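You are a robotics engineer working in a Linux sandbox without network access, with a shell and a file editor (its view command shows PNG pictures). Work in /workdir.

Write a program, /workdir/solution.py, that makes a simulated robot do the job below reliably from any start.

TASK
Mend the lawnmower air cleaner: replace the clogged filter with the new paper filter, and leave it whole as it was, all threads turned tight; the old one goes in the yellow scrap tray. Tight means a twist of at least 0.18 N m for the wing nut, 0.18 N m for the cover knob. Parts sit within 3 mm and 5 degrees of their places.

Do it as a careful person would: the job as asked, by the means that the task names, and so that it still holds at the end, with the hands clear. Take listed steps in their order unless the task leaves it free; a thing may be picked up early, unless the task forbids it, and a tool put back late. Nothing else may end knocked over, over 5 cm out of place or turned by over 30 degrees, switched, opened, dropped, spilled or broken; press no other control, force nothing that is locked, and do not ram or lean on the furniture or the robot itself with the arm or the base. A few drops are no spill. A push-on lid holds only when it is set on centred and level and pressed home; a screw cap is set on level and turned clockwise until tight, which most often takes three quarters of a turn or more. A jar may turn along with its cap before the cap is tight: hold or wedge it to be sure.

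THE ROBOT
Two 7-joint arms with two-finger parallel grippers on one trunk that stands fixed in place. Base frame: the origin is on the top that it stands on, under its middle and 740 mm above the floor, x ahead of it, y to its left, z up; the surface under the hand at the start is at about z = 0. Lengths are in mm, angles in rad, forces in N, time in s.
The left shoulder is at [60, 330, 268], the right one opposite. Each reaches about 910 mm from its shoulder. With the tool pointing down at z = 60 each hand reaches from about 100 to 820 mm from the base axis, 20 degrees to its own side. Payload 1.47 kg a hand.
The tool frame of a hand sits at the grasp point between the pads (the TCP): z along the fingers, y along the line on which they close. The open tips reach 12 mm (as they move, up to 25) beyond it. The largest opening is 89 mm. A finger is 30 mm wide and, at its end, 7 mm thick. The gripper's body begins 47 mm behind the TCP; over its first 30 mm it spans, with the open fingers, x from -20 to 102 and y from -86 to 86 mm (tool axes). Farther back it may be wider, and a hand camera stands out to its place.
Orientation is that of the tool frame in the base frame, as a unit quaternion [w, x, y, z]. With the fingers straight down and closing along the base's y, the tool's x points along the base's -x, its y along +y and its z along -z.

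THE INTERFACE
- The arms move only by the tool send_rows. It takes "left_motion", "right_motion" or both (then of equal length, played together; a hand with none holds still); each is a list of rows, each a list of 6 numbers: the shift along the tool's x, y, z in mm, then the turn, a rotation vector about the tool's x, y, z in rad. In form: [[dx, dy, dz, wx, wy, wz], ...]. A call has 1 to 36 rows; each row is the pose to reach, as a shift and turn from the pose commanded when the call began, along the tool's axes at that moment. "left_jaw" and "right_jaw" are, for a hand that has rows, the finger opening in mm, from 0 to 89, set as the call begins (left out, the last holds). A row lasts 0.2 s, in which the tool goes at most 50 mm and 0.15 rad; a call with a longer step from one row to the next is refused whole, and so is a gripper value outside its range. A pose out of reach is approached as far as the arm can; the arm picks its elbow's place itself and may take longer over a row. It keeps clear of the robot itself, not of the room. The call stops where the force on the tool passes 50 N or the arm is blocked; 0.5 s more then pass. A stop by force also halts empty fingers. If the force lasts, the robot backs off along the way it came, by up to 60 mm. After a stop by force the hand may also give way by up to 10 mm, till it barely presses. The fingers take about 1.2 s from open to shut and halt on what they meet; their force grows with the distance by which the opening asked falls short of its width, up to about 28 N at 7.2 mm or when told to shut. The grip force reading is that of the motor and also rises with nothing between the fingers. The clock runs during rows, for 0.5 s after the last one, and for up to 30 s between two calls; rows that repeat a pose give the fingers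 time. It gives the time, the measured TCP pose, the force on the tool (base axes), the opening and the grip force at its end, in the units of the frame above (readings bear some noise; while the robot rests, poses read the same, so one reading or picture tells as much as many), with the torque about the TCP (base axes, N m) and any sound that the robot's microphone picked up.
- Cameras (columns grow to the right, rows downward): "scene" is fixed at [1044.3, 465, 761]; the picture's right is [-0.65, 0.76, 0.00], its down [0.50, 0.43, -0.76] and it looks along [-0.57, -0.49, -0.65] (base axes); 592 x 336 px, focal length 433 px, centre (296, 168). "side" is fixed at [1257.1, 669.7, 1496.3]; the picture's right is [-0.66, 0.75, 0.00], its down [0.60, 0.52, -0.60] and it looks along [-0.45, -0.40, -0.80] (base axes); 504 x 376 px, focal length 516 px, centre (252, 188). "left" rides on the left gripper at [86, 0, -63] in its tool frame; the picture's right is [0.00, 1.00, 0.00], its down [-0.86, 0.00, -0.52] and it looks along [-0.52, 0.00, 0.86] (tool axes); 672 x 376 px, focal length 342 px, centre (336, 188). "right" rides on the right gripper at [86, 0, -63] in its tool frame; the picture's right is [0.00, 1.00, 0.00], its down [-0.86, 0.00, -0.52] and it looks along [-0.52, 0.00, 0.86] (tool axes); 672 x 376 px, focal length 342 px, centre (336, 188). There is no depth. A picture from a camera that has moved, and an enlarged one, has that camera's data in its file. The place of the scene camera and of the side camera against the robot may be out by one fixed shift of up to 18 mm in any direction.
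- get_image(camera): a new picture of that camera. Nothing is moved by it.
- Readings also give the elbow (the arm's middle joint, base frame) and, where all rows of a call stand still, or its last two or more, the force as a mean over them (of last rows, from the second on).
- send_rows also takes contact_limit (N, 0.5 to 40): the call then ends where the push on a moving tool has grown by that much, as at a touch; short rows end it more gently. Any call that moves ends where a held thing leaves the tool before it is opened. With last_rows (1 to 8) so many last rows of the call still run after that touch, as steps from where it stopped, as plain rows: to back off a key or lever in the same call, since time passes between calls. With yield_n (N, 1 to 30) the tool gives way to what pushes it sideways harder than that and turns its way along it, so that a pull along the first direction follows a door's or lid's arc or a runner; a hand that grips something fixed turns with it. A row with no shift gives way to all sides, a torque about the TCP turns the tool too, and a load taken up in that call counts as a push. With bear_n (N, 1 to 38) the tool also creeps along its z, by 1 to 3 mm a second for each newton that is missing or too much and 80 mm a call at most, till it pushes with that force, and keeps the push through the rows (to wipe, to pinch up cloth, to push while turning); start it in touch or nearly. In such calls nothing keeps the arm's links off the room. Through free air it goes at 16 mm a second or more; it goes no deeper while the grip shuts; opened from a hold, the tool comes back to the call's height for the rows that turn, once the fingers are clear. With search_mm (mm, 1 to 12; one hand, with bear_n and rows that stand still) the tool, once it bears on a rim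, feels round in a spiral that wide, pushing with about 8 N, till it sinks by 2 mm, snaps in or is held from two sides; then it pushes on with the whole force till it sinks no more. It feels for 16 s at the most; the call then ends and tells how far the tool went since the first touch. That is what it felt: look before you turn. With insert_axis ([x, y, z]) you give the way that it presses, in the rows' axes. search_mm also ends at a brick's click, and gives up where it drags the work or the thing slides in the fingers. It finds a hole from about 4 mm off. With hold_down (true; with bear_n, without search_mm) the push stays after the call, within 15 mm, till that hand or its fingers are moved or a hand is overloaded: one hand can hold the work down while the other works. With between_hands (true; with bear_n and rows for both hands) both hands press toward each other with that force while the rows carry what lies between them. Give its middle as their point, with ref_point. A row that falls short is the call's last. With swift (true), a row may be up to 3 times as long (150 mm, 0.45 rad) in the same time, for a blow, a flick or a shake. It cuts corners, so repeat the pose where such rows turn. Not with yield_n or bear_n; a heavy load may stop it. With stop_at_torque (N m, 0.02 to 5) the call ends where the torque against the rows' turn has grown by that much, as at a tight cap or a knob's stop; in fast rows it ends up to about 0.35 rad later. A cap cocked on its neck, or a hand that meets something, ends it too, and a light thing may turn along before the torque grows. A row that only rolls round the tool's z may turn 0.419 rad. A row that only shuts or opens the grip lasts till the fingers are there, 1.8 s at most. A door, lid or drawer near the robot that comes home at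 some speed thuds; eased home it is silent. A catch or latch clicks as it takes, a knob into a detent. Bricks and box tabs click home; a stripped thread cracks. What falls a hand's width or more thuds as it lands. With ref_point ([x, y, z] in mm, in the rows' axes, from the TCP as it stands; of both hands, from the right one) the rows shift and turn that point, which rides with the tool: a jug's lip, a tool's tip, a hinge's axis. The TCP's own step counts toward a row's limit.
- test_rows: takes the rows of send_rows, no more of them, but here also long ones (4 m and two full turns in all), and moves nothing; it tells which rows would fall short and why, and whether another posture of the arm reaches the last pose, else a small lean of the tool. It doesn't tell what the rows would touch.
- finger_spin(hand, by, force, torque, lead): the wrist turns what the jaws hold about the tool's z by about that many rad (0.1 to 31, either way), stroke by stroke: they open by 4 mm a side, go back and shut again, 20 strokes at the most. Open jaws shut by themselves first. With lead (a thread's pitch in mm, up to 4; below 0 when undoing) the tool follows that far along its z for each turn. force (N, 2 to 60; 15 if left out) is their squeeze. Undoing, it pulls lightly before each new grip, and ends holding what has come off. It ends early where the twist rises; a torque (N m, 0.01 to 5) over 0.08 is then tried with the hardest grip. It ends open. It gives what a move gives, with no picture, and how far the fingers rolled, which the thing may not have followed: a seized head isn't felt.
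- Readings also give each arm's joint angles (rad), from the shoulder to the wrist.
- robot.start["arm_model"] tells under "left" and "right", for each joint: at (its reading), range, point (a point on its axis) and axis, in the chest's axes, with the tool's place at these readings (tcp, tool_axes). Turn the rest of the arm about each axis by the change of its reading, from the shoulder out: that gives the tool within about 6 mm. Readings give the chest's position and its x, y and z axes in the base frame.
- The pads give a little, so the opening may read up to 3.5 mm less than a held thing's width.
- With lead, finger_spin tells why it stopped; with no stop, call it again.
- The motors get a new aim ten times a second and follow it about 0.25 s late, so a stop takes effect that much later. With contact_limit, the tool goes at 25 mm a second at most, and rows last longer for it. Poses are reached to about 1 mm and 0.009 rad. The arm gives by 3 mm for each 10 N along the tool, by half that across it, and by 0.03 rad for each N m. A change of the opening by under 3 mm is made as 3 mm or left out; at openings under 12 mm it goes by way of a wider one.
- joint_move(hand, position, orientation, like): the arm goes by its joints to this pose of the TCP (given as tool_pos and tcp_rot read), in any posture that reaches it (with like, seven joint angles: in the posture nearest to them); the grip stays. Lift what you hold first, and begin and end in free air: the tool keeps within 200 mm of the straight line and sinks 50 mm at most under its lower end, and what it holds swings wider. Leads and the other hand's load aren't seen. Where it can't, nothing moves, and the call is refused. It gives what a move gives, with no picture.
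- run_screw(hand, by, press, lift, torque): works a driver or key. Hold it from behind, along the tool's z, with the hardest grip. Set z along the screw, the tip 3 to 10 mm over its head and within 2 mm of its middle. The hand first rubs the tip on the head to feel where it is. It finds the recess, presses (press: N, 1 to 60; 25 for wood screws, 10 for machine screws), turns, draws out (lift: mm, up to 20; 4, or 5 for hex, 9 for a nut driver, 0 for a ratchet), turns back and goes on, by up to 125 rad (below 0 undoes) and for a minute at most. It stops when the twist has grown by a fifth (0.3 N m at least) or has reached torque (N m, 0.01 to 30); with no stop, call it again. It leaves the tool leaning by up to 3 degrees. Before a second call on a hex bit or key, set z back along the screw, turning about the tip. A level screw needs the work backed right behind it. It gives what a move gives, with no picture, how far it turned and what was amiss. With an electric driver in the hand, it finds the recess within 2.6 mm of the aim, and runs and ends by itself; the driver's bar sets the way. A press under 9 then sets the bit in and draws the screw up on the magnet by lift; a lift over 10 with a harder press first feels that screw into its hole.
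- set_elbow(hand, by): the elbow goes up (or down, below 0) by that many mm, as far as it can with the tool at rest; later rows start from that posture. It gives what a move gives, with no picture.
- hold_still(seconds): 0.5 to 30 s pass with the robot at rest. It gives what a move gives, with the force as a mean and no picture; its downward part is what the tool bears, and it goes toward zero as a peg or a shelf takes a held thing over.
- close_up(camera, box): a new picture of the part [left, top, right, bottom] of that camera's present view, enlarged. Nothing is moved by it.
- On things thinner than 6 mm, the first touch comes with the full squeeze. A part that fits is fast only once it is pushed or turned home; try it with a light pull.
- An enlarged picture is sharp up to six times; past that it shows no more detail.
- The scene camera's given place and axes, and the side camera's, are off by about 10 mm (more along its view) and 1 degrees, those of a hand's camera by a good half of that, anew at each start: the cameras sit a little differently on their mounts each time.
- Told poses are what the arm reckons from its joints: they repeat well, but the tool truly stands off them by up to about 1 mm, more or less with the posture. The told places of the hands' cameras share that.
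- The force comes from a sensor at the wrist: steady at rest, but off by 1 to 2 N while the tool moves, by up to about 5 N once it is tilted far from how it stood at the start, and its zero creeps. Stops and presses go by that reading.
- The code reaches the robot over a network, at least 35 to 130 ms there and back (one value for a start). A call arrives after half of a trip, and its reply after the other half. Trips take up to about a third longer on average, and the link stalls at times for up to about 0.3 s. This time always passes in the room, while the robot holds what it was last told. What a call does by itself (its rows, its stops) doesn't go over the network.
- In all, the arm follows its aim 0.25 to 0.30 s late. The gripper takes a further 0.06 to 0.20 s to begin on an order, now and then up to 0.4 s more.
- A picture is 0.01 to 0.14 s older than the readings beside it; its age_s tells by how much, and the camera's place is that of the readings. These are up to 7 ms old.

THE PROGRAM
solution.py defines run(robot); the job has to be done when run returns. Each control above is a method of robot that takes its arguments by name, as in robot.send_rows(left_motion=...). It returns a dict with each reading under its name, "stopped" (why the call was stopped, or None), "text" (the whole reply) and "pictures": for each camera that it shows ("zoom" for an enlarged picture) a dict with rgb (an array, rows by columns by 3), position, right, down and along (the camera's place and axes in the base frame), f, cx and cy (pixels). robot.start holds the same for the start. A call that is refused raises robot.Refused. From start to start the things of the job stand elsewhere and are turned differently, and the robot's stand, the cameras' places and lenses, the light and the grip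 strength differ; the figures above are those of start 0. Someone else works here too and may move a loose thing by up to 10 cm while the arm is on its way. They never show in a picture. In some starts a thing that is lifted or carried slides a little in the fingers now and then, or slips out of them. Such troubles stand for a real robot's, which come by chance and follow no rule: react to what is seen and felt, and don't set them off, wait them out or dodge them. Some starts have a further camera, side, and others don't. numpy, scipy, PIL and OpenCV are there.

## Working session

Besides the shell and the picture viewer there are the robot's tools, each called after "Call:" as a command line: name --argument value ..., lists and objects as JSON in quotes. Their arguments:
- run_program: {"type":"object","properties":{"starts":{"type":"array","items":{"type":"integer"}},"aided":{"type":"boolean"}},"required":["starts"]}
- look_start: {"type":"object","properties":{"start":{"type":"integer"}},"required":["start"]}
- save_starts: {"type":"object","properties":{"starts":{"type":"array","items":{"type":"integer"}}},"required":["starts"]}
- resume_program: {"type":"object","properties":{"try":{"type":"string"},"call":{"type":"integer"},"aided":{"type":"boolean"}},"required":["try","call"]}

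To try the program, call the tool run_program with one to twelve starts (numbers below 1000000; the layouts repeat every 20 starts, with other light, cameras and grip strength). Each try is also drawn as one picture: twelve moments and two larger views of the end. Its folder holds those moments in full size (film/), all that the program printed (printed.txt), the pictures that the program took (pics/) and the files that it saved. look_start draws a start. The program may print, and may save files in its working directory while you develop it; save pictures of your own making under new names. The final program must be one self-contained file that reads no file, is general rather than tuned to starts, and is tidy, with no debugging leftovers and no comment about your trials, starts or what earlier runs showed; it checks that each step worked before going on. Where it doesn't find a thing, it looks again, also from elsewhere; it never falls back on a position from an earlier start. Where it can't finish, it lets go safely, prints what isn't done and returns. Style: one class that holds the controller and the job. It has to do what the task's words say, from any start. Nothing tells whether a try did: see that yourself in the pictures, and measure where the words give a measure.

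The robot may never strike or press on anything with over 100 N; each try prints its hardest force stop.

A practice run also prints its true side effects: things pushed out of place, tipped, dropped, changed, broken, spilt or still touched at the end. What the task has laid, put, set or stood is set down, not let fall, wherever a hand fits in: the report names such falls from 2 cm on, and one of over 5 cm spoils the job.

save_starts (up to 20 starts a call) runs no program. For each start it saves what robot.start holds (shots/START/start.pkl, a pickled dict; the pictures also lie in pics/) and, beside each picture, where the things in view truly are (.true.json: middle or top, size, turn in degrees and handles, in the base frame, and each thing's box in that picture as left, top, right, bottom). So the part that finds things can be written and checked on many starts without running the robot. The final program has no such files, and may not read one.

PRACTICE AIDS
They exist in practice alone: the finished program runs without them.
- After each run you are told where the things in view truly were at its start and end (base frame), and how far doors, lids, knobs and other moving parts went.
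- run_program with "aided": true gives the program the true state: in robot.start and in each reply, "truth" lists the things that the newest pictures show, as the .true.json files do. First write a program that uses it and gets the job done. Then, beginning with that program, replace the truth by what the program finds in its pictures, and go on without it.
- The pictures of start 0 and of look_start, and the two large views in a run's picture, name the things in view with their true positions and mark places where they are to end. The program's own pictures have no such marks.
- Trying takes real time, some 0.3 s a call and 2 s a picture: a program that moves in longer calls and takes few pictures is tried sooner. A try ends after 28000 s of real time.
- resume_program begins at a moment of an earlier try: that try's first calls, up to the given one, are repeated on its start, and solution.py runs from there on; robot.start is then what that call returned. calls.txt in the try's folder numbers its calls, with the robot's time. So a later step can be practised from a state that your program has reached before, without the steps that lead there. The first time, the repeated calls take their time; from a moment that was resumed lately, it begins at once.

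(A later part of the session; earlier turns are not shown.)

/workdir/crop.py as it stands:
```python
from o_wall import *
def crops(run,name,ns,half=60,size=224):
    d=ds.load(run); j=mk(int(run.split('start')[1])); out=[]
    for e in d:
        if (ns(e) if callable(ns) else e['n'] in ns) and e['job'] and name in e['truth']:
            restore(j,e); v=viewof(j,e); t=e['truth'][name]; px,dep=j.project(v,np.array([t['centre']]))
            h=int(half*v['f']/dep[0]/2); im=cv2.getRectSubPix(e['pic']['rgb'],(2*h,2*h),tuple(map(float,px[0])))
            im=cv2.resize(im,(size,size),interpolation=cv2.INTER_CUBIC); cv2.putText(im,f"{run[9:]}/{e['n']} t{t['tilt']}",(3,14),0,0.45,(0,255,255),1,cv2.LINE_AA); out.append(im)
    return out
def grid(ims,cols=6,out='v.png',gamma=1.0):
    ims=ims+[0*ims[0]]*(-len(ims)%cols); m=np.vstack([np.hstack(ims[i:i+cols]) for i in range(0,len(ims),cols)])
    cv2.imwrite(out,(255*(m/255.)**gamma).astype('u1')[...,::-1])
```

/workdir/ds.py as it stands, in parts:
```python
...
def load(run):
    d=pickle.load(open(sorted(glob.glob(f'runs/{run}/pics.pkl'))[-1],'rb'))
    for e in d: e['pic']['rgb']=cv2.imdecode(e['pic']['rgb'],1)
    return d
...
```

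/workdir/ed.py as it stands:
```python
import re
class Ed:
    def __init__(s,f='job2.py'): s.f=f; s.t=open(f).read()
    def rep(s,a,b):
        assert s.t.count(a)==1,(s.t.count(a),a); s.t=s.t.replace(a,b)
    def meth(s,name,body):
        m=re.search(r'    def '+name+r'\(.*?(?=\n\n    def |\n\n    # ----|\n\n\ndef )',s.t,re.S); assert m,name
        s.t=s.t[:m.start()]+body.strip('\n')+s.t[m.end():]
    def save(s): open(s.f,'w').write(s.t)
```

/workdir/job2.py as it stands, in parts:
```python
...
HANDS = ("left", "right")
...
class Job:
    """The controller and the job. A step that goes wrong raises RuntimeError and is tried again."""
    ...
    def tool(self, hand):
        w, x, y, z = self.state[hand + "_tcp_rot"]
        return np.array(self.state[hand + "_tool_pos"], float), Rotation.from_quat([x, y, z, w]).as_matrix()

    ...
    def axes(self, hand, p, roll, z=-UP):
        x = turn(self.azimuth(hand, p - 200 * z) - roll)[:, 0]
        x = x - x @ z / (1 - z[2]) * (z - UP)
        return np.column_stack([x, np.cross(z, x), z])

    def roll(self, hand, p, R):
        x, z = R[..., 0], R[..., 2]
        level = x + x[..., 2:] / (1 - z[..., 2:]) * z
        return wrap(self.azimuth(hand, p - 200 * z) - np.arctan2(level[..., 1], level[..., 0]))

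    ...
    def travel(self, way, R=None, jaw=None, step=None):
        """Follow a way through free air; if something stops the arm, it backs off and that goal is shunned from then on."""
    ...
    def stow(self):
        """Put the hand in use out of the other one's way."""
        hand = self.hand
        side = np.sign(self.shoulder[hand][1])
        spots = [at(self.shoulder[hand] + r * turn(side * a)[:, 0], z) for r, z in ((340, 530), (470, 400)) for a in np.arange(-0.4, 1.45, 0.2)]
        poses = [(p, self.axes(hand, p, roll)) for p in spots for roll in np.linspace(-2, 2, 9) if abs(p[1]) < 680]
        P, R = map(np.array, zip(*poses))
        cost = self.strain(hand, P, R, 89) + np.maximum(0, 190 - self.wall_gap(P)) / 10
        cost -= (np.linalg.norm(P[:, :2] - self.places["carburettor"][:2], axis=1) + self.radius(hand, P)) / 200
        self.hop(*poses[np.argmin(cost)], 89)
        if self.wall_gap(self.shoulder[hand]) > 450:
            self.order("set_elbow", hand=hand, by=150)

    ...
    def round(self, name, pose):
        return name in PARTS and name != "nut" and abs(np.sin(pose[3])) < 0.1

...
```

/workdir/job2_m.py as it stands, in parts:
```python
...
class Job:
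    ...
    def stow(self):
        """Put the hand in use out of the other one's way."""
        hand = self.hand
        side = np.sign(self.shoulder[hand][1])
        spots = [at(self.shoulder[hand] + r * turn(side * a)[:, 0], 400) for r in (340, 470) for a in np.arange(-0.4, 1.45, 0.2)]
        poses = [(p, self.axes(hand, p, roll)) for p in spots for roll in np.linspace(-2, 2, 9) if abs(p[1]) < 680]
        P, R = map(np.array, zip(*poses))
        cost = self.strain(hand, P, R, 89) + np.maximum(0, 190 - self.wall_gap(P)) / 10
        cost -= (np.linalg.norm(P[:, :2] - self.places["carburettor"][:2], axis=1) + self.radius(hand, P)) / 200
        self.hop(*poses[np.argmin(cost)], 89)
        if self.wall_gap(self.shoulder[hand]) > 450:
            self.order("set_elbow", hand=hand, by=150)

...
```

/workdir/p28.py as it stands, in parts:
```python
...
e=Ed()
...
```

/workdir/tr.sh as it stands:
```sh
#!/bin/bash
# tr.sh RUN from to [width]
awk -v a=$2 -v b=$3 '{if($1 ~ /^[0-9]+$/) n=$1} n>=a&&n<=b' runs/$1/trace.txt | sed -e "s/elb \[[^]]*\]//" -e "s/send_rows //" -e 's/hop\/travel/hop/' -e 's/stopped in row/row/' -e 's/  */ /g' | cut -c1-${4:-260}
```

```bash
cd /workdir && sed -n 1,14p runs/055_start202/trace.txt | grep -v NOTE | cut -c1-420; echo; sed -n 1,12p runs/055_start206/trace.txt | grep -v NOTE | cut -c1-420; echo; ./tr.sh 055_start200 96 118 230 | awk '/NOTE/{if(c++<2)print;next}{c=0;print}'; echo;  ./tr.sh 055_start216 286 322 250 | grep -v NOTE
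```

```text
STEP survey ()
1 7.9 send_rows l survey/travel [270.7 249.9 430.4] lean 0.0 q [0.3 1.9 1.5] elb [-108.  246.  499.] F [0.1, 0.1, 0.0] Tz 0.0 w 88.8 None   
2 15.7 send_rows r survey/travel [ 269.6 -249.6  430. ] lean 0.0 q [0.3 1.9 1.4] elb [-104. -226.  493.] F [0.1, -0.1, 0.3] Tz 0.0 w 88.8 None   
3 get_image survey taken
4 get_image survey taken
5 25.0 send_rows r use/stow/hop/travel [ 333.  -213.3  533.5] lean 0.01 q [0.3 2.1 1.6] elb [  -7. -256.  548.] F [0.2, 0.2, 0.4] Tz -0.01 w 88.8 None  stopped in row 8 (right hand): the arm was blocked; the commanded pose is now the measured one ['the right wrist leant on something, up to 81 N']
6 26.9 send_rows r use/stow/hop/travel [ 269.5 -250.1  446.4] lean 0.0 q [0.3 1.9 1.4] elb [-100. -231.  499.] F [0.2, -0.2, 0.5] Tz 0.01 w 88.8 None   ['the right wrist leant on something, up to 9 N']
TROUBLE stopped in row 8 (right hand): the arm was blocked; the commanded pose is now the measured one
7 27.8 send_rows l survey/travel [270.7 250.1 430.4] lean 0.0 q [0.3 1.9 1.5] elb [-108.  246.  499.] F [-0.1, -0.1, -0.3] Tz -0.01 w 88.8 None   

STEP survey ()
1 7.9 send_rows l survey/travel [268.8 250.  429.7] lean 0.0 q [0.2 1.9 1.6] elb [-113.  275.  504.] F [0.0, -0.2, -0.1] Tz 0.01 w 88.8 None   
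2 10.8 send_rows r survey/travel [ 360.2 -122.6  361.1] lean 0.01 q [-0.   1.5 -1.8] elb [  18. -369.  560.] F [0.0, -0.1, -0.1] Tz 0.0 w 88.8 None  stopped in row 8 (right hand): the arm was blocked (forearm on something outside); the commanded pose is now the measured one ['the right forearm leant on something, up to 44 N']
3 12.4 send_rows r survey/travel [ 377.3 -103.4  354.2] lean 0.0 q [-0.   1.5 -2.4] elb [  40. -361.  563.] F [0.2, 0.1, 0.1] Tz -0.01 w 88.8 None   
TROUBLE stopped in row 8 (right hand): the arm was blocked (forearm on something outside); the commanded pose is now the measured one
4 13.2 send_rows l survey/travel [269.5 250.1 429.9] lean 0.0 q [0.2 1.9 1.6] elb [-112.  276.  505.] F [0.1, -0.1, 0.0] Tz 0.01 w 88.8 None   
5 21.0 send_rows r survey/travel [ 269.7 -249.3  429.9] lean 0.01 q [0.3 1.9 1.5] elb [-110. -249.  499.] F [0.0, 0.0, -0.1] Tz -0.01 w 88.8 None   
6 get_image survey taken
7 get_image survey taken

96 217.6 r remove/set_down/hop [592.4 -50.4 284.5] lean 0.0 q [ 0.9 1.7 -0.4] F [-0.8, 0.0, -0.9] Tz -0.01 w 48.0 cover in-hand [-1. 0. 47.] tilt 0 yaw 177.0 
97 219.2 r remove/set_down/hop [490.1 -83.9 284. ] lean 0.01 q [ 0.8 1.6 -0.8] F [-0.5, 0.0, 0.0] Tz 0.0 w 68.0 cover in-hand [ 97. 41. 155.] tilt 11 yaw 176.0 ['heard: thud']
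TROUBLE slip
98 221.0 r recover/jaws [490.2 -84. 283.3] lean 0.0 q [ 0.8 1.6 -0.8] F [-0.4, -0.2, -0.3] Tz 0.0 w 0.0 cover in-hand [ 98. 40. 154.] tilt 11 yaw 176.0 
99 225.6 hold_still r recover [490.2 -83.9 283.3] lean 0.0 q [ 0.8 1.6 -0.8] F [-0.3, -0.2, -0.2] Tz 0.0 w 0.0 cover in-hand [ 98. 41. 154.] tilt 11 yaw 176.0 
100 227.2 r recover/jaws [490.2 -84. 283.3] lean 0.0 q [ 0.8 1.6 -0.8] F [-0.3, -0.3, -0.3] Tz 0.0 w 46.1 None 
101 get_image fetch/examine/examine/look taken
 NOTE cover 0.14 0.21 d[ 1.9 -19.4] h-11/176.0 tip0.2 z12 | 0.20 0.20 d[ 4.3 -25.3] h12/176.0 tip0.2 z0 | 0.18 0.20 d[ 4.3 -23. ] h76/176.0 tip0.2 z12 | 0.17 0.20 d[ 10.7 -26.1] h152/176.0 tip0.2 z0
102 230.2 r view_carburettor/look_at_stud/hop [581.8 -55.7 227.9] lean 0.0 q [ 0.9 1.6 -0.5] F [-0.7, -0.1, -0.1] Tz 0.0 w 46.1 None 
103 get_image on_stud/view_carburettor/look_at_stud/look taken
 NOTE carburettor 0.37 0.25 d[-0.6 -0.2] h177/177.0 tip0.0 z0 | 0.37 0.25 d[-0.6 -0.2] h177/177.0 tip0.0 z0
 NOTE cover -1.00 0.56 d[1.7 0.1] h0/176.0 tip0.0 z92
104 231.3 r view_carburettor/look_at_stud/hop [580.6 -55.5 228.3] lean 0.0 q [ 0.9 1.6 -0.5] F [-0.6, -0.1, -0.1] Tz 0.0 w 46.1 None 
105 get_image on_stud/view_carburettor/look_at_stud/look taken
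 NOTE carburettor 0.47 0.08 d[1.2 0.1] h177/177.0 tip0.0 z0 | 0.47 0.09 d[ 1.1 -0.1] h177/177.0 tip0.0 z0
 NOTE carburettor 0.35 0.07 d[3.9 0.4] h148/177.0 tip0.0 z0 | 0.26 0.06 d[-7.9 0.2] h297/177.0 tip0.0 z0
106 234.4 r view_carburettor/look_at_stud/hop [581.4 -44.2 228.5] lean 0.0 q [1. 1.6 0.4] F [-0.4, -0.1, -0.2] Tz 0.0 w 46.1 None 
107 235.2 r view_carburettor/look_at_stud/hop [581.4 -44.2 228.2] lean 0.0 q [1. 1.6 0.5] F [-0.6, 0.0, -0.1] Tz 0.0 w 46.1 None 
108 get_image on_stud/view_carburettor/look_at_stud/look taken
 NOTE carburettor 0.46 0.10 d[1.2 0. ] h177/177.0 tip0.0 z0 | 0.46 0.10 d[1.3 0.1] h176/177.0 tip0.0 z0
 NOTE carburettor 0.40 0.07 d[2.6 0.9] h186/177.0 tip0.0 z0 | 0.35 0.07 d[2.5 0.8] h211/177.0 tip0.0 z0 | 0.10 0.22 d[-97.5 521.3] h180/177.0 tip0.0 z0 | 0.09 0.22 d[-106.7 521.4] h180/177.0 tip0.0 z0
109 test_rows view_carburettor/find/tour/reaches every row is in reach
110 238.6 r find/tour/hop [562.7 -61.4 320.2] lean 0.01 q [1. 1.8 0.9] F [-0.7, -0.1, -0.2] Tz -0.01 w 88.8 None 
111 239.6 r find/tour/hop [555.5 -69.2 320.2] lean 0.0 q [1. 1.8 1. ] F [-0.5, 0.0, -0.2] Tz 0.0 w 88.8 None 
112 get_image view_carburettor/find/tour/look taken
 NOTE carburettor 0.49 0.10 d[0.7 0.1] h176/177.0 tip0.0 z0 | 0.49 0.10 d[2. 1.3] h177/177.0 tip0.0 z0
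 NOTE carburettor 0.49 0.10 d[0.7 0.1] h176/177.0 tip0.0 z0 | 0.37 0.10 d[-4.8 9.8] h142/177.0 tip0.0 z0 | 0.09 0.18 d[-76.7 521.7] h180/177.0 tip0.0 z0 | 0.09 0.05 d[-120.5 491.2] h211/177.0 tip0.0 z0
113 test_rows view_carburettor/find/tour/reaches every row is in reach
114 242.9 r find/tour/hop [555.5 -69.1 320.4] lean 0.0 q [ 0.8 1.7 -0.5] F [-0.4, -0.2, -0.3] Tz 0.0 w 88.8 None 
115 get_image view_carburettor/find/tour/look taken
 NOTE carburettor 0.43 0.11 d[-8.8 0.4] h177/177.0 tip0.0 z0 | 0.43 0.11 d[-7.5 0.5] h177/177.0 tip0.0 z0
 NOTE carburettor 0.43 0.11 d[-7.6 0.5] h177/177.0 tip0.0 z0 | 0.07 0.03 d[-108.4 64.5] h140/177.0 tip0.0 z0 | 0.04 0.16 d[-807.3 259.6] h270/177.0 tip0.0 z0 | 0.04 0.17 d[-807.1 282.9] h271/177.0 tip0.0 z0
116 test_rows view_carburettor/find/tour/reaches every row is in reach
117 246.2 r find/tour/hop [555. -68.7 319.9] lean 0.0 q [ 0.6 1.6 -1.9] F [-0.5, -0.2, 0.0] Tz 0.0 w 88.8 None 
118 get_image view_carburettor/find/tour/look taken
 NOTE carburettor 0.49 0.10 d[ 8.4 -2.5] h178/177.0 tip0.0 z0 | 0.49 0.10 d[ 8.7 -2.7] h178/177.0 tip0.0 z0
 NOTE carburettor 0.49 0.10 d[ 8.6 -2.5] h178/177.0 tip0.0 z0 | 0.41 0.10 d[ 9.3 -3.4] h245/177.0 tip0.0 z0 | 0.04 0.03 d[ 271.4 -180.9] h179/177.0 tip0.0 z0 | 0.04 0.04 d[ 243.2 -159. ] h153/177.0 tip0.0 z0

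286 535.6 r view_carburettor/look_at_stud/hop [195.4 36.2 228.4] lean 0.0 q [0.1 1.1 0.7] F [0.8, 0.8, -1.6] Tz 0.01 w 45.6 None 
287 get_image on_stud/view_carburettor/look_at_stud/look taken
288 538.6 r remove/fetch/unscrew/travel [205.9 40.8 209. ] lean 0.0 q [0.2 1. 1.6] F [0.5, 0.9, -1.1] Tz 0.01 w 45.6 None 
289 539.4 r remove/fetch/unscrew/travel [206.9 41.3 207.4] lean 0.0 q [0.2 1. 1.7] F [0.5, 0.7, -1.7] Tz 0.01 w 45.6 None 
290 542.2 r remove/fetch/unscrew/slide [206.8 41. 156.3] lean 0.0 q [0.1 0.9 1.7] F [0.7, 0.6, -1.5] Tz 0.01 w 45.6 None 
291 543.8 r fetch/unscrew/shut/jaws [207.1 41.3 156.2] lean 0.0 q [0.1 0.9 1.7] F [1.8, 2.5, -1.4] Tz 0.01 w 15.6 None 
292 548.4 r remove/fetch/unscrew [198.1 41.6 158. ] lean 0.01 q [ 0.1 0.9 -1.6] F [-16.3, 0.0, 0.9] Tz -0.16 w 23.9 nut in-hand [-15. -5. 13.] tilt 1 yaw 88.0 
 MOVED carburettor [207. 41. 84.] [209. 32. 84.]
 MOVED old filter [207. 41. 104.] [209. 32. 104.]
293 549.4 r remove/fetch/unscrew/slide [198.1 41.1 158.4] lean 0.01 q [ 0.1 0.9 -1.6] F [1.0, 0.0, -1.6] Tz 0.0 w 23.2 nut in-hand [-13. -5. 13.] tilt 0 yaw 98.0 row 2 (right hand): the force on the tool changed by as much as was asked; the commanded
294 553.0 r remove/fetch/unscrew [197.5 41.6 156.8] lean 0.01 q [0.1 0.9 1.5] F [0.8, 0.6, -1.4] Tz 0.01 w 46.0 None 
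295 554.5 r fetch/unscrew/shut/jaws [191.6 39.2 156. ] lean 0.02 q [0.2 0.9 1.5] F [-12.7, -5.6, 2.0] Tz -0.17 w 12.2 None 
TROUBLE the grip missed the nut
296 556.3 r recover/jaws [191.6 39.2 156. ] lean 0.02 q [0.2 0.9 1.5] F [0.5, 1.0, -1.2] Tz 0.01 w 46.4 None 
297 559.3 r recover [198.2 41.2 217.8] lean 0.01 q [0.2 1.1 1.4] F [1.0, 0.8, -1.5] Tz 0.0 w 46.4 None 
298 get_image fetch/examine/examine/look taken
299 566.5 r view_carburettor/look_at_stud/hop [200.2 37.7 227.7] lean 0.01 q [0.1 1.1 0.6] F [0.7, 0.6, -1.5] Tz 0.0 w 46.4 None 
300 568.6 r view_carburettor/look_at_stud/hop [202.1 32.8 227.3] lean 0.01 q [ 0.1 1.1 -0.4] F [0.8, 0.5, -1.7] Tz 0.0 w 46.4 None 
301 570.0 r view_carburettor/look_at_stud/hop [203.6 30.1 227.8] lean 0.01 q [ 0.1 1.1 -0.9] F [0.9, 0.9, -1.6] Tz 0.01 w 46.4 None 
302 get_image on_stud/view_carburettor/look_at_stud/look taken
303 572.6 r view_carburettor/look_at_stud/hop [196.8 29.1 227.7] lean 0.0 q [0.1 1.1 0.1] F [0.9, 0.5, -1.3] Tz 0.01 w 46.4 None 
304 574.1 r view_carburettor/look_at_stud/hop [192.4 28. 227.6] lean 0.0 q [0.2 1.1 0.7] F [0.9, 0.7, -1.0] Tz 0.0 w 46.4 None 
305 get_image on_stud/view_carburettor/look_at_stud/look taken
306 577.2 r view_carburettor/look_at_stud/hop [203.5 23.6 227.8] lean 0.0 q [ 0.1 1.1 -0.3] F [0.7, 0.8, -1.4] Tz 0.0 w 46.4 None 
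307 578.8 r view_carburettor/look_at_stud/hop [210.7 20.7 228.1] lean 0.0 q [ 0.1 1.1 -0.9] F [1.1, 0.5, -1.3] Tz 0.0 w 46.4 None 
308 get_image on_stud/view_carburettor/look_at_stud/look taken
309 581.5 r view_carburettor/look_at_stud/hop [200.7 24.7 228.2] lean 0.0 q [0.2 1.1 0.1] F [0.8, 0.8, -1.3] Tz 0.0 w 46.4 None 
310 583.1 r view_carburettor/look_at_stud/hop [196. 27.1 228.1] lean 0.01 q [0.2 1.1 0.7] F [0.6, 0.3, -1.5] Tz 0.0 w 46.4 None 
311 get_image on_stud/view_carburettor/look_at_stud/look taken
312 586.0 r remove/fetch/unscrew/travel [207.4 31.9 207.9] lean 0.0 q [0.2 1. 1.4] F [0.7, 0.5, -1.3] Tz 0.0 w 46.4 None 
313 588.8 r remove/fetch/unscrew/slide [207.9 31.5 155.7] lean 0.0 q [0.2 0.9 1.4] F [0.7, 0.2, -1.2] Tz 0.01 w 46.4 None 
314 590.4 r fetch/unscrew/shut/jaws [207.8 32.2 157. ] lean 0.01 q [0.2 0.9 1.4] F [1.5, 3.4, -1.3] Tz 0.01 w 16.0 None 
315 594.8 r remove/fetch/unscrew [211.2 31.4 159.1] lean 0.0 q [ 0.1 0.9 -1.6] F [7.0, -0.5, -2.4] Tz 0.0 w 16.0 nut in-hand [ 2. -0. 13.] tilt 0 yaw 157.0 
316 595.7 r remove/fetch/unscrew/slide [209.3 31.6 160. ] lean 0.0 q [ 0.1 0.9 -1.6] F [3.5, 0.9, -1.0] Tz 0.0 w 16.0 nut in-hand [ 1. -0. 13.] tilt 0 yaw 158.0 row 2 (right hand): the force on the tool changed by as much as was asked; the commanded 
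317 599.1 r remove/fetch/unscrew [207.8 31.7 156.5] lean 0.0 q [0.2 0.9 1.4] F [0.5, 0.3, -1.2] Tz 0.0 w 45.6 None 
318 600.7 r fetch/unscrew/shut/jaws [208.1 32.6 156.6] lean 0.0 q [0.2 0.9 1.4] F [1.0, 3.5, 0.0] Tz -0.02 w 14.8 None 
319 602.6 r remove/fetch/unscrew [208. 31. 156.6] lean 0.01 q [ 0.1 0.9 -0.8] F [0.6, 0.6, -1.1] Tz 0.0 w 0.0 nut in-hand [ 9. 22. 13.] tilt 0 yaw 115.0 row 7 (right hand): the held thing left the tool; the commanded pose is now the measured one 
 MOVED carburettor [210. 32. 84.] [225. 47. 84.]
 MOVED old filter [209. 31. 104.] [226. 46. 104.]
TROUBLE the nut slipped out of the fingers
320 604.1 r recover/jaws [201.8 28.6 158.4] lean 0.01 q [ 0.1 0.9 -0.8] F [-15.3, -11.0, 8.1] Tz 0.0 w 44.1 None 
 MOVED carburettor [225. 47. 84.] [229. 48. 88.]
 MOVED old filter [226. 46. 104.] [230. 48. 108.]
321 607.1 r recover [207.6 31. 217.5] lean 0.01 q [ 0.1 1.1 -0.8] F [0.4, 0.8, -1.7] Tz 0.0 w 45.6 None 
 MOVED nut [232. 50. 148.] [226. 47. 144.]
 MOVED old filter [230. 48. 108.] [225. 47. 104.]
322 608.1 r view_carburettor/look_at_stud/hop [213. 20.4 228. ] lean 0.0 q [ 0.1 1.1 -0.9] F [0.6, 0.7, -1.4] Tz 0.0 w 45.6 None 
```

View /workdir/runs/055_start202/film.png

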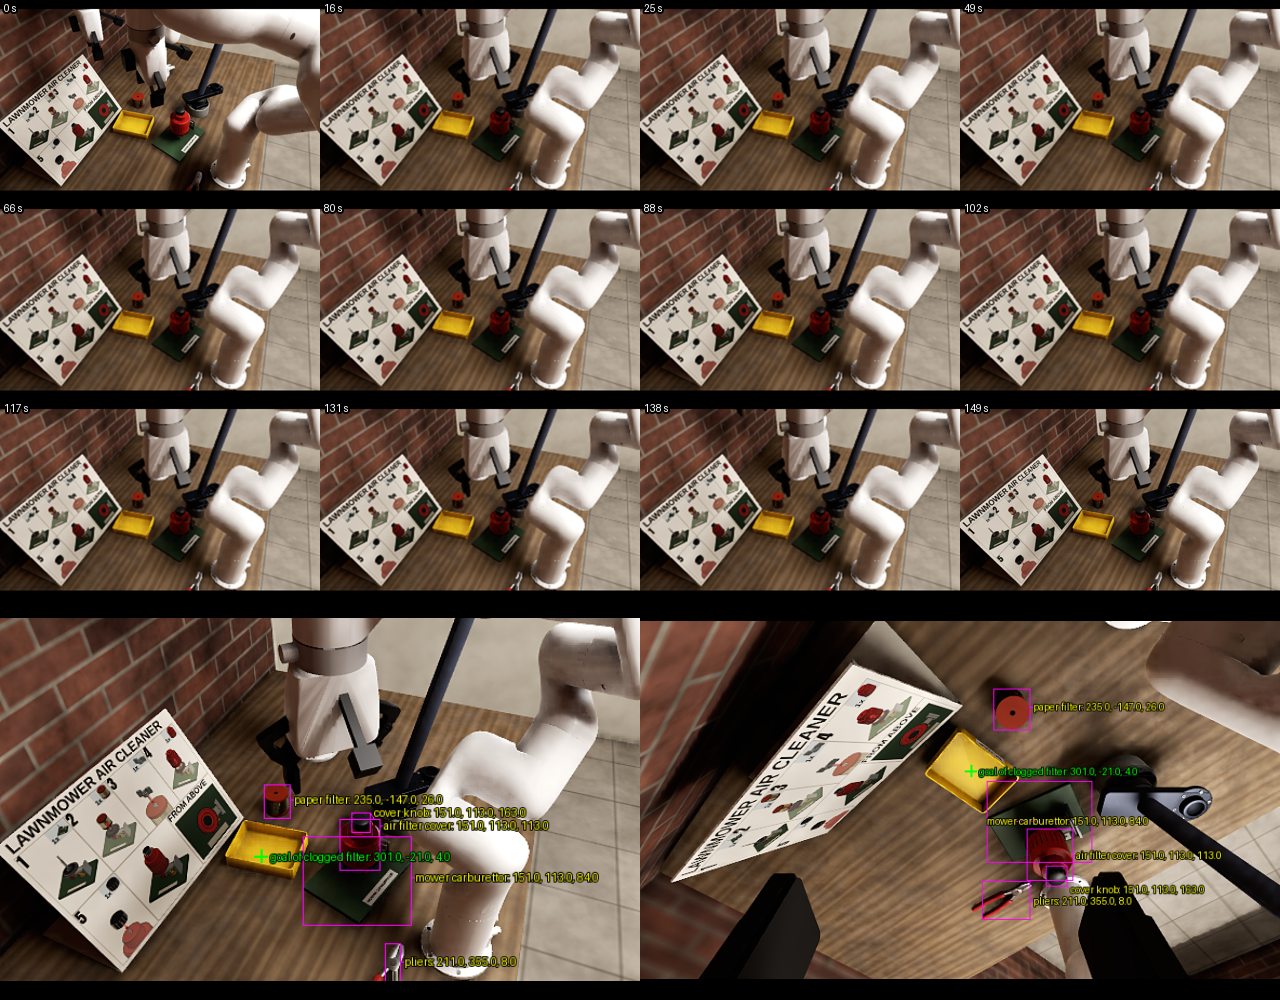

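```bash
cd /workdir && grep -l "leant" runs/*/trace.txt | sed 's/.trace.txt//' | while read r; do echo "$r: $(grep -m1 leant $r/trace.txt | sed -e 's/F \[.*stopped/ /' | cut -c1-150) $(grep -o 'the [a-z]* [a-z]* leant[^]]*' $r/trace.txt | head -1)"; done; ls shots/2/pics shots/6/pics; python - <<'EOF'
import cv2,glob,numpy as np
ims=[]
for s in (0,2,6,8,12,3,9,13):
    f=glob.glob(f'shots/{s}/pics/*side.png')
    if f:
        im=cv2.imread(f[0]); cv2.putText(im,str(s),(5,20),0,0.7,(0,255,255),2); ims.append(cv2.resize(im,(504,376)))
print(len(ims)); ims=ims[:6]; ims+= [0*ims[0]]*(-len(ims)%3)
cv2.imwrite('v.png',np.vstack([np.hstack(ims[i:i+3]) for i in range(0,len(ims),3)]))
EOF
```

```text
runs/017_start0: 210 489.9 send_rows acquire/pick/hop/travel [403.  -76.8 227.9] q7 -1.81   in row 18 (right hand): the arm was blocked (forearm on something outside); the right forearm leant on something, up to 27 N', 'stops so far: 1'
runs/018_start8: 1 3.7 send_rows stow/travel [371.3 124.8 382.8] q7 -2.396   in row 16 (right hand): the arm was blocked (hand on something outside); the commanded pos the right wrist leant on something, up to 30 N', 'stops so far: 1'
runs/025_start119: 317 689.1 send_rows r finish/stow/hop/travel [ 398.6 -327.5  403.9] lean 0.0 q7 -1.199 elb [ 111. -555.  456.]   in row 16 (right hand): the arm was b the right forearm leant on something, up to 17 N', 'stops so far: 1'
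runs/028_start3: 94 224.2 send_rows r toss/hop/travel [272.7  53.4 183.2] lean 1.75 q7 -2.623 elb [ 206. -542.  119.]   in row 25 (right hand): the arm was blocked; th the right forearm leant on something, up to 35 N', 'hardest press of base, trunk or arm so far: 31 N', 'stops so far: 1'
runs/033_start126: 2 15.7 send_rows r survey/travel [ 270.2 -249.9  430.2] lean 0.0 q [0.3 1.9 1.5] elb [-107. -239.  497.] F [0.4, -0.1, -0.2] Tz 0.01 w 88.8 None   ['t the right forearm leant on something, up to 5 N'
runs/054_start205: 173 378.1 send_rows r remove/fetch/set_down/travel [ 322.3 -252.4   72. ] lean 0.97 q [ 1.1  1.7 -3. ] elb [ 189. -209.  508.]   in row 5 (right hand) the right wrist leant on something, up to 55 N'
runs/055_start202: 5 25.0 send_rows r use/stow/hop/travel [ 333.  -213.3  533.5] lean 0.01 q [0.3 2.1 1.6] elb [  -7. -256.  548.]   in row 8 (right hand): the arm was b the right wrist leant on something, up to 81 N'
runs/055_start206: 2 10.8 send_rows r survey/travel [ 360.2 -122.6  361.1] lean 0.01 q [-0.   1.5 -1.8] elb [  18. -369.  560.]   in row 8 (right hand): the arm was bloc the right forearm leant on something, up to 44 N'
shots/2/pics:
000_left.json
000_left.png
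000_left.true.json
000_right.json
000_right.png
000_right.true.json
000_scene.json
000_scene.png
000_scene.true.json
000_side.json
000_side.png
000_side.true.json

shots/6/pics:
000_left.json
000_left.png
000_left.true.json
000_right.json
000_right.png
000_right.true.json
000_scene.json
000_scene.png
000_scene.true.json
000_side.json
000_side.png
000_side.true.json
8
```

View /workdir/v.png

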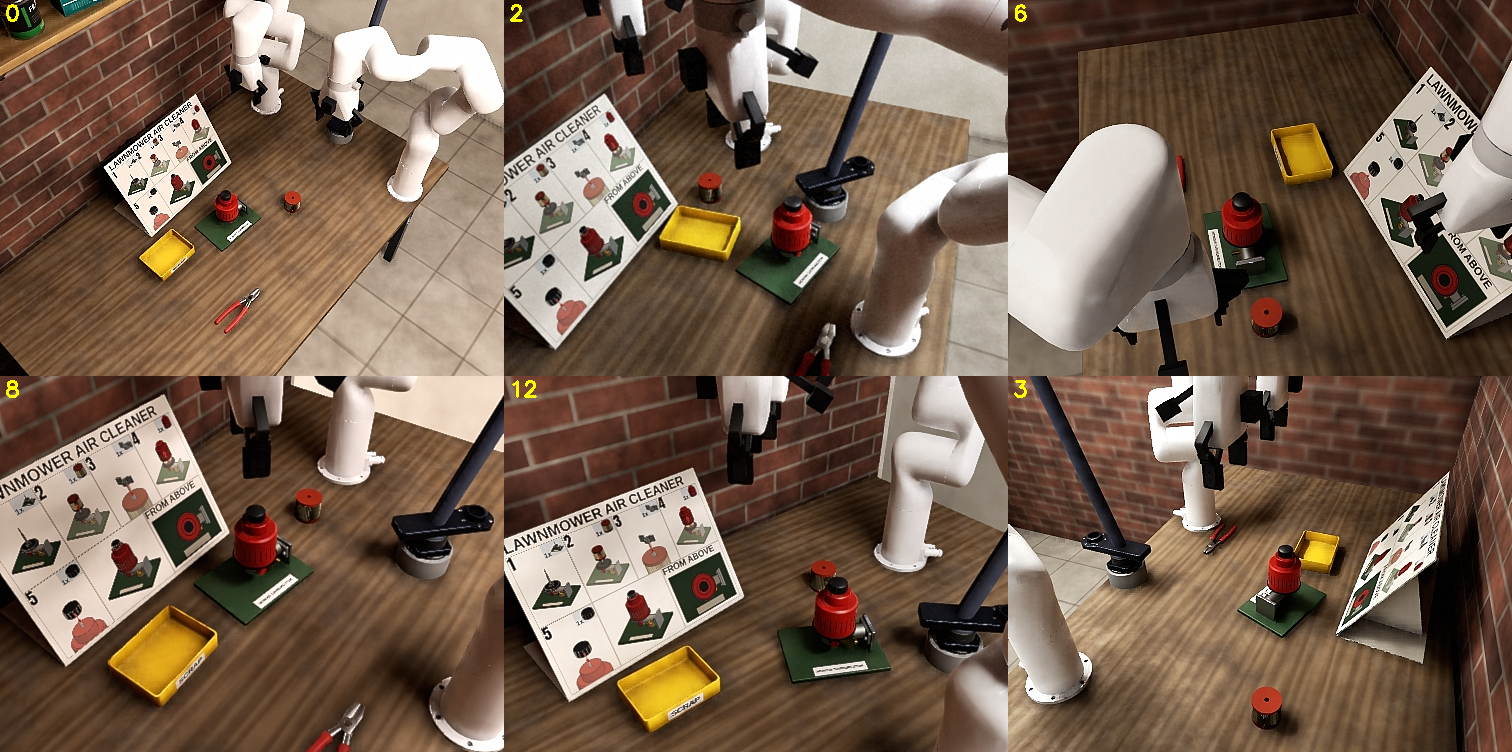

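```bash
cd /workdir && cat > t_st.py <<'EOF'
from o_ex import *
import re,glob
seen={}
for r in sorted(glob.glob('runs/03[3-8]_*')+glob.glob('runs/05[045]_*')):
    s=int(r.split('start')[1])
    try: d=ds.load(r[5:])
    except Exception: continue
    es=[e for e in d if e['job'] and e['job']['wall'][1]<999]
    if not es: continue
    n,dist=es[-1]['job']['wall']; st=d[0]['state']; g=lambda p:round(dist-np.array(p)[:2]@n)
    if s%20 in seen and s%20 not in (0,5,6): continue
    seen[s%20]=1
    j=mk(s); j.state.update(st)
    print(s%20,s,'wall',np.round(n,1),round(dist),*[f"| {h} {np.round(st[h+'_tool_pos'])} g{g(st[h+'_tool_pos'])} roll {j.roll(h,*j.tool(h)):.1f} elb {np.round(st[h+'_elbow'])} g{g(st[h+'_elbow'])}" for h in HANDS])
EOF
python t_st.py | sort -n
```

```text
0 120 wall [-0. -1.] 470 | left [375. 114. 398.] g587 roll 2.5 elb [ 44. 369. 563.] g839 | right [ 397. -238.  364.] g235 roll -2.9 elb [ -10. -355.  556.] g115
0 200 wall [ 0. -1.] 479 | left [363. 147. 431.] g622 roll 2.6 elb [ 50. 404. 556.] g883 | right [ 336. -202.  455.] g273 roll -2.7 elb [ -26. -357.  552.] g122
1 121 wall [1. 0.] 844 | left [321. 224. 395.] g515 roll 2.8 elb [ 43. 511. 504.] g783 | right [380. -95. 369.] g468 roll -2.5 elb [  45. -355.  564.] g811
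2 142 wall [ 0.7 -0.7] 567 | left [317. 230. 373.] g512 roll 2.8 elb [-28. 457. 522.] g915 | right [381. -91. 408.] g237 roll -2.5 elb [  51. -345.  565.] g283
3 123 wall [1. 0.] 828 | left [363. 147. 367.] g464 roll 2.6 elb [ 51. 430. 548.] g773 | right [ 356. -161.  404.] g472 roll -2.6 elb [  47. -433.  547.] g784
4 124 wall [1. 0.] 726 | left [382.  89. 382.] g344 roll 2.5 elb [ 51. 349. 565.] g674 | right [ 330. -211.  426.] g396 roll -2.7 elb [  29. -468.  530.] g698
5 105 wall [ 0. -1.] 477 | left [372. 124. 433.] g599 roll 2.6 elb [ 46. 368. 563.] g845 | right [ 343. -189.  418.] g286 roll -2.7 elb [ -31. -351.  551.] g126
5 205 wall [ 0. -1.] 478 | left [376. 112. 437.] g588 roll 2.5 elb [ 53. 359. 564.] g837 | right [ 403. -228.  350.] g247 roll -2.9 elb [  -3. -356.  558.] g122
5 205 wall [ 0. -1.] 479 | left [376. 112. 437.] g588 roll 2.5 elb [ 53. 359. 564.] g837 | right [ 403. -228.  350.] g247 roll -2.9 elb [  -3. -356.  558.] g123
6 126 wall [ 0. -1.] 478 | left [359. 156. 416.] g632 roll 2.6 elb [ 42. 415. 553.] g893 | right [ 372. -123.  385.] g353 roll -2.6 elb [  31. -368.  562.] g110
6 206 wall [ 0. -1.] 474 | left [365. 142. 392.] g615 roll 2.6 elb [ 38. 401. 556.] g875 | right [ 378. -101.  353.] g372 roll -2.5 elb [  48. -368.  563.] g106
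7 127 wall [1. 0.] 828 | left [362. 151. 452.] g465 roll 2.6 elb [ 54. 402. 557.] g770 | right [ 351. -173.  421.] g478 roll -2.6 elb [  45. -438.  545.] g787
8 108 wall [ 0.7 -0.7] 624 | left [354. 168. 350.] g494 roll 2.6 elb [ 23. 432. 545.] g914 | right [ 347. -181.  358.] g251 roll -2.7 elb [  17. -443.  540.] g298
9 129 wall [ 1. -0.] 725 | left [384.  75. 379.] g341 roll 2.5 elb [ 55. 338. 566.] g671 | right [ 327. -215.  416.] g397 roll -2.7 elb [  18. -469.  528.] g706
10 130 wall [ 1. -0.] 729 | left [381.  92. 453.] g348 roll 2.5 elb [ 62. 334. 566.] g668 | right [ 340. -192.  426.] g388 roll -2.7 elb [  38. -455.  537.] g689
11 131 wall [1. 0.] 624 | left [391.  22. 417.] g233 roll 2.4 elb [ 87. 301. 563.] g535 | right [ 333. -322.  377.] g294 roll -3.1 elb [   5. -539.  472.] g623
12 12 wall [ 0.7 -0.7] 623 | left [372. 124. 445.] g449 roll 2.6 elb [ 49. 362. 564.] g845 | right [ 364. -143.  399.] g265 roll -2.6 elb [  43. -406.  555.] g305
13 133 wall [1. 0.] 576 | left [390.  41. 328.] g187 roll 2.4 elb [ 67. 321. 565.] g508 | right [ 325. -221.  382.] g252 roll -2.7 elb [   7. -479.  520.] g571
14 134 wall [1. 0.] 626 | left [340. 196. 422.] g285 roll 2.7 elb [  9. 429. 544.] g614 | right [ 365. -142.  371.] g262 roll -2.6 elb [  41. -411.  554.] g589
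15 135 wall [ 0.7 -0.7] 625 | left [359. 156. 442.] g485 roll 2.6 elb [ 49. 409. 555.] g883 | right [ 374. -117.  414.] g280 roll -2.5 elb [  48. -371.  563.] g327
16 136 wall [ 0.7 -0.7] 628 | left [353. 168. 424.] g498 roll 2.6 elb [ 26. 410. 553.] g900 | right [ 376. -110.  430.] g285 roll -2.5 elb [  51. -358.  564.] g338
17 137 wall [ 1. -0.] 730 | left [379. 100. 392.] g351 roll 2.5 elb [ 49. 359. 564.] g681 | right [ 326. -218.  428.] g403 roll -2.7 elb [  20. -468.  529.] g708
18 138 wall [ 1. -0.] 726 | left [374. 115. 410.] g352 roll 2.5 elb [ 36. 354. 564.] g691 | right [ 333. -207.  418.] g392 roll -2.7 elb [  26. -467.  530.] g697
19 139 wall [ 0.7 -0.7] 623 | left [359. 156. 377.] g483 roll 2.6 elb [ 12. 394. 555.] g896 | right [383. -82. 412.] g296 roll -2.5 elb [  56. -337.  566.] g344
```

```bash
cd /workdir && python - <<'EOF'
from ed import *
e=Ed()
e.rep('''[:, 0], z) for r, z in ((340, 530), (470, 400)) for a in''','''[:, 0], 400) for r in (340, 470) for a in''')
e.save()
EOF
cat > x8.py <<'EOF'

def run(robot):
    j=Job(robot); j.hand='right'; p,R=j.aim['right']; r0=j.roll('right',p,R)
    def show(t): print(t,np.round(j.state['right_elbow']),np.round(j.state['right_joint angles'],2),'leant' in j.state.get('text',''))
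    show('start')
    for d in (0.3,0.7,1.2,2.0,3.0):
        j.travel([p],j.axes('right',p,r0+d),89); show(d)
    q=np.array([270,-250,430.]); j.travel([q],j.axes('right',q,1.9),89); show('end')
EOF
cat job2.py x8.py > solution.py
```

```text
(no output)
```

Call:
run_program --starts '[206,120]' --aided true

```text
start 206: the program ran to its end; ended at 10 s after 6 calls; force stops 0; side effects: none; picture: runs/056_start206/film.png
truly, at the start (base frame, mm): mower carburettor middle [612.0, 73.0, 84.0], turned 180.0 degrees; paper filter middle [444.0, 65.0, 26.0], turned -142.0 degrees; air filter cover middle [612.0, 73.0, 113.0], turned 180.0 degrees; cover knob middle [612.0, 73.0, 163.0], turned 180.0 degrees; yellow scrap tray top [820.0, -108.0, 4.0], turned 180.0 degrees; leaflet middle [560.0, -316.0, 133.0], turned -172.0 degrees
truly, at the end (base frame, mm): mower carburettor middle [612.0, 73.0, 84.0], turned 180.0 degrees; paper filter middle [444.0, 65.0, 26.0], turned -142.0 degrees; air filter cover middle [612.0, 73.0, 113.0], turned 180.0 degrees; cover knob middle [612.0, 73.0, 163.0], turned 180.0 degrees; yellow scrap tray top [820.0, -108.0, 4.0], turned 180.0 degrees
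start [  48. -368.  563.] [ 0.93 -0.3  -0.25  1.98 -0.08  1.45 -2.45] False
0.3 [  45. -366.  563.] [ 0.88 -0.3  -0.22  1.98 -0.06  1.45 -2.16] False
0.7 [  42. -362.  563.] [ 0.83 -0.3  -0.17  1.98 -0.05  1.45 -1.77] False
1.2 [  39. -358.  564.] [ 0.75 -0.29 -0.11  1.98 -0.03  1.45 -1.28] False
2.0 [  34. -350.  564.] [ 0.64 -0.29 -0.02  1.98 -0.    1.45 -0.52] False
3.0 [  28. -342.  564.] [ 0.5  -0.29  0.1   1.98  0.03  1.45  0.45] False
end [-107. -342.  514.] [ 0.11 -0.77  0.13  2.08  0.09  1.83  1.76] False

start 120: the program ran to its end; ended at 10 s after 6 calls; force stops 0; side effects: none; picture: runs/056_start120/film.png
truly, at the start (base frame, mm): mower carburettor middle [591.0, -50.0, 84.0], turned 177.0 degrees; paper filter middle [389.0, 72.0, 26.0], turned -1.0 degrees; air filter cover middle [591.0, -50.0, 113.0], turned 177.0 degrees; cover knob middle [591.0, -50.0, 163.0], turned 177.0 degrees; yellow scrap tray top [820.0, -108.0, 4.0], turned 180.0 degrees; leaflet middle [600.0, -311.0, 133.0], turned -178.0 degrees
truly, at the end (base frame, mm): mower carburettor middle [591.0, -50.0, 84.0], turned 177.0 degrees; paper filter middle [389.0, 72.0, 26.0], turned -1.0 degrees; air filter cover middle [591.0, -50.0, 113.0], turned 177.0 degrees; cover knob middle [591.0, -50.0, 163.0], turned 177.0 degrees; yellow scrap tray top [820.0, -108.0, 4.0], turned 180.0 degrees
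start [ -10. -355.  556.] [ 0.31 -0.43 -0.04  2.07 -0.02  1.5  -2.86] False
0.3 [ -12. -349.  556.] [ 0.26 -0.43  0.    2.07  0.    1.5  -2.57] False
0.7 [ -13. -342.  556.] [ 0.2  -0.43  0.05  2.07  0.02  1.5  -2.2 ] False
1.2 [ -15. -332.  556.] [ 0.11 -0.43  0.12  2.07  0.05  1.5  -1.72] False
2.0 [ -18. -316.  555.] [-0.03 -0.44  0.22  2.06  0.09  1.51 -0.97] False
3.0 [ -22. -289.  551.] [-0.24 -0.47  0.38  2.06  0.17  1.52 -0.05] False
end [ -92. -187.  480.] [-0.65 -0.94  0.42  2.05  0.36  1.96  1.29] False
```

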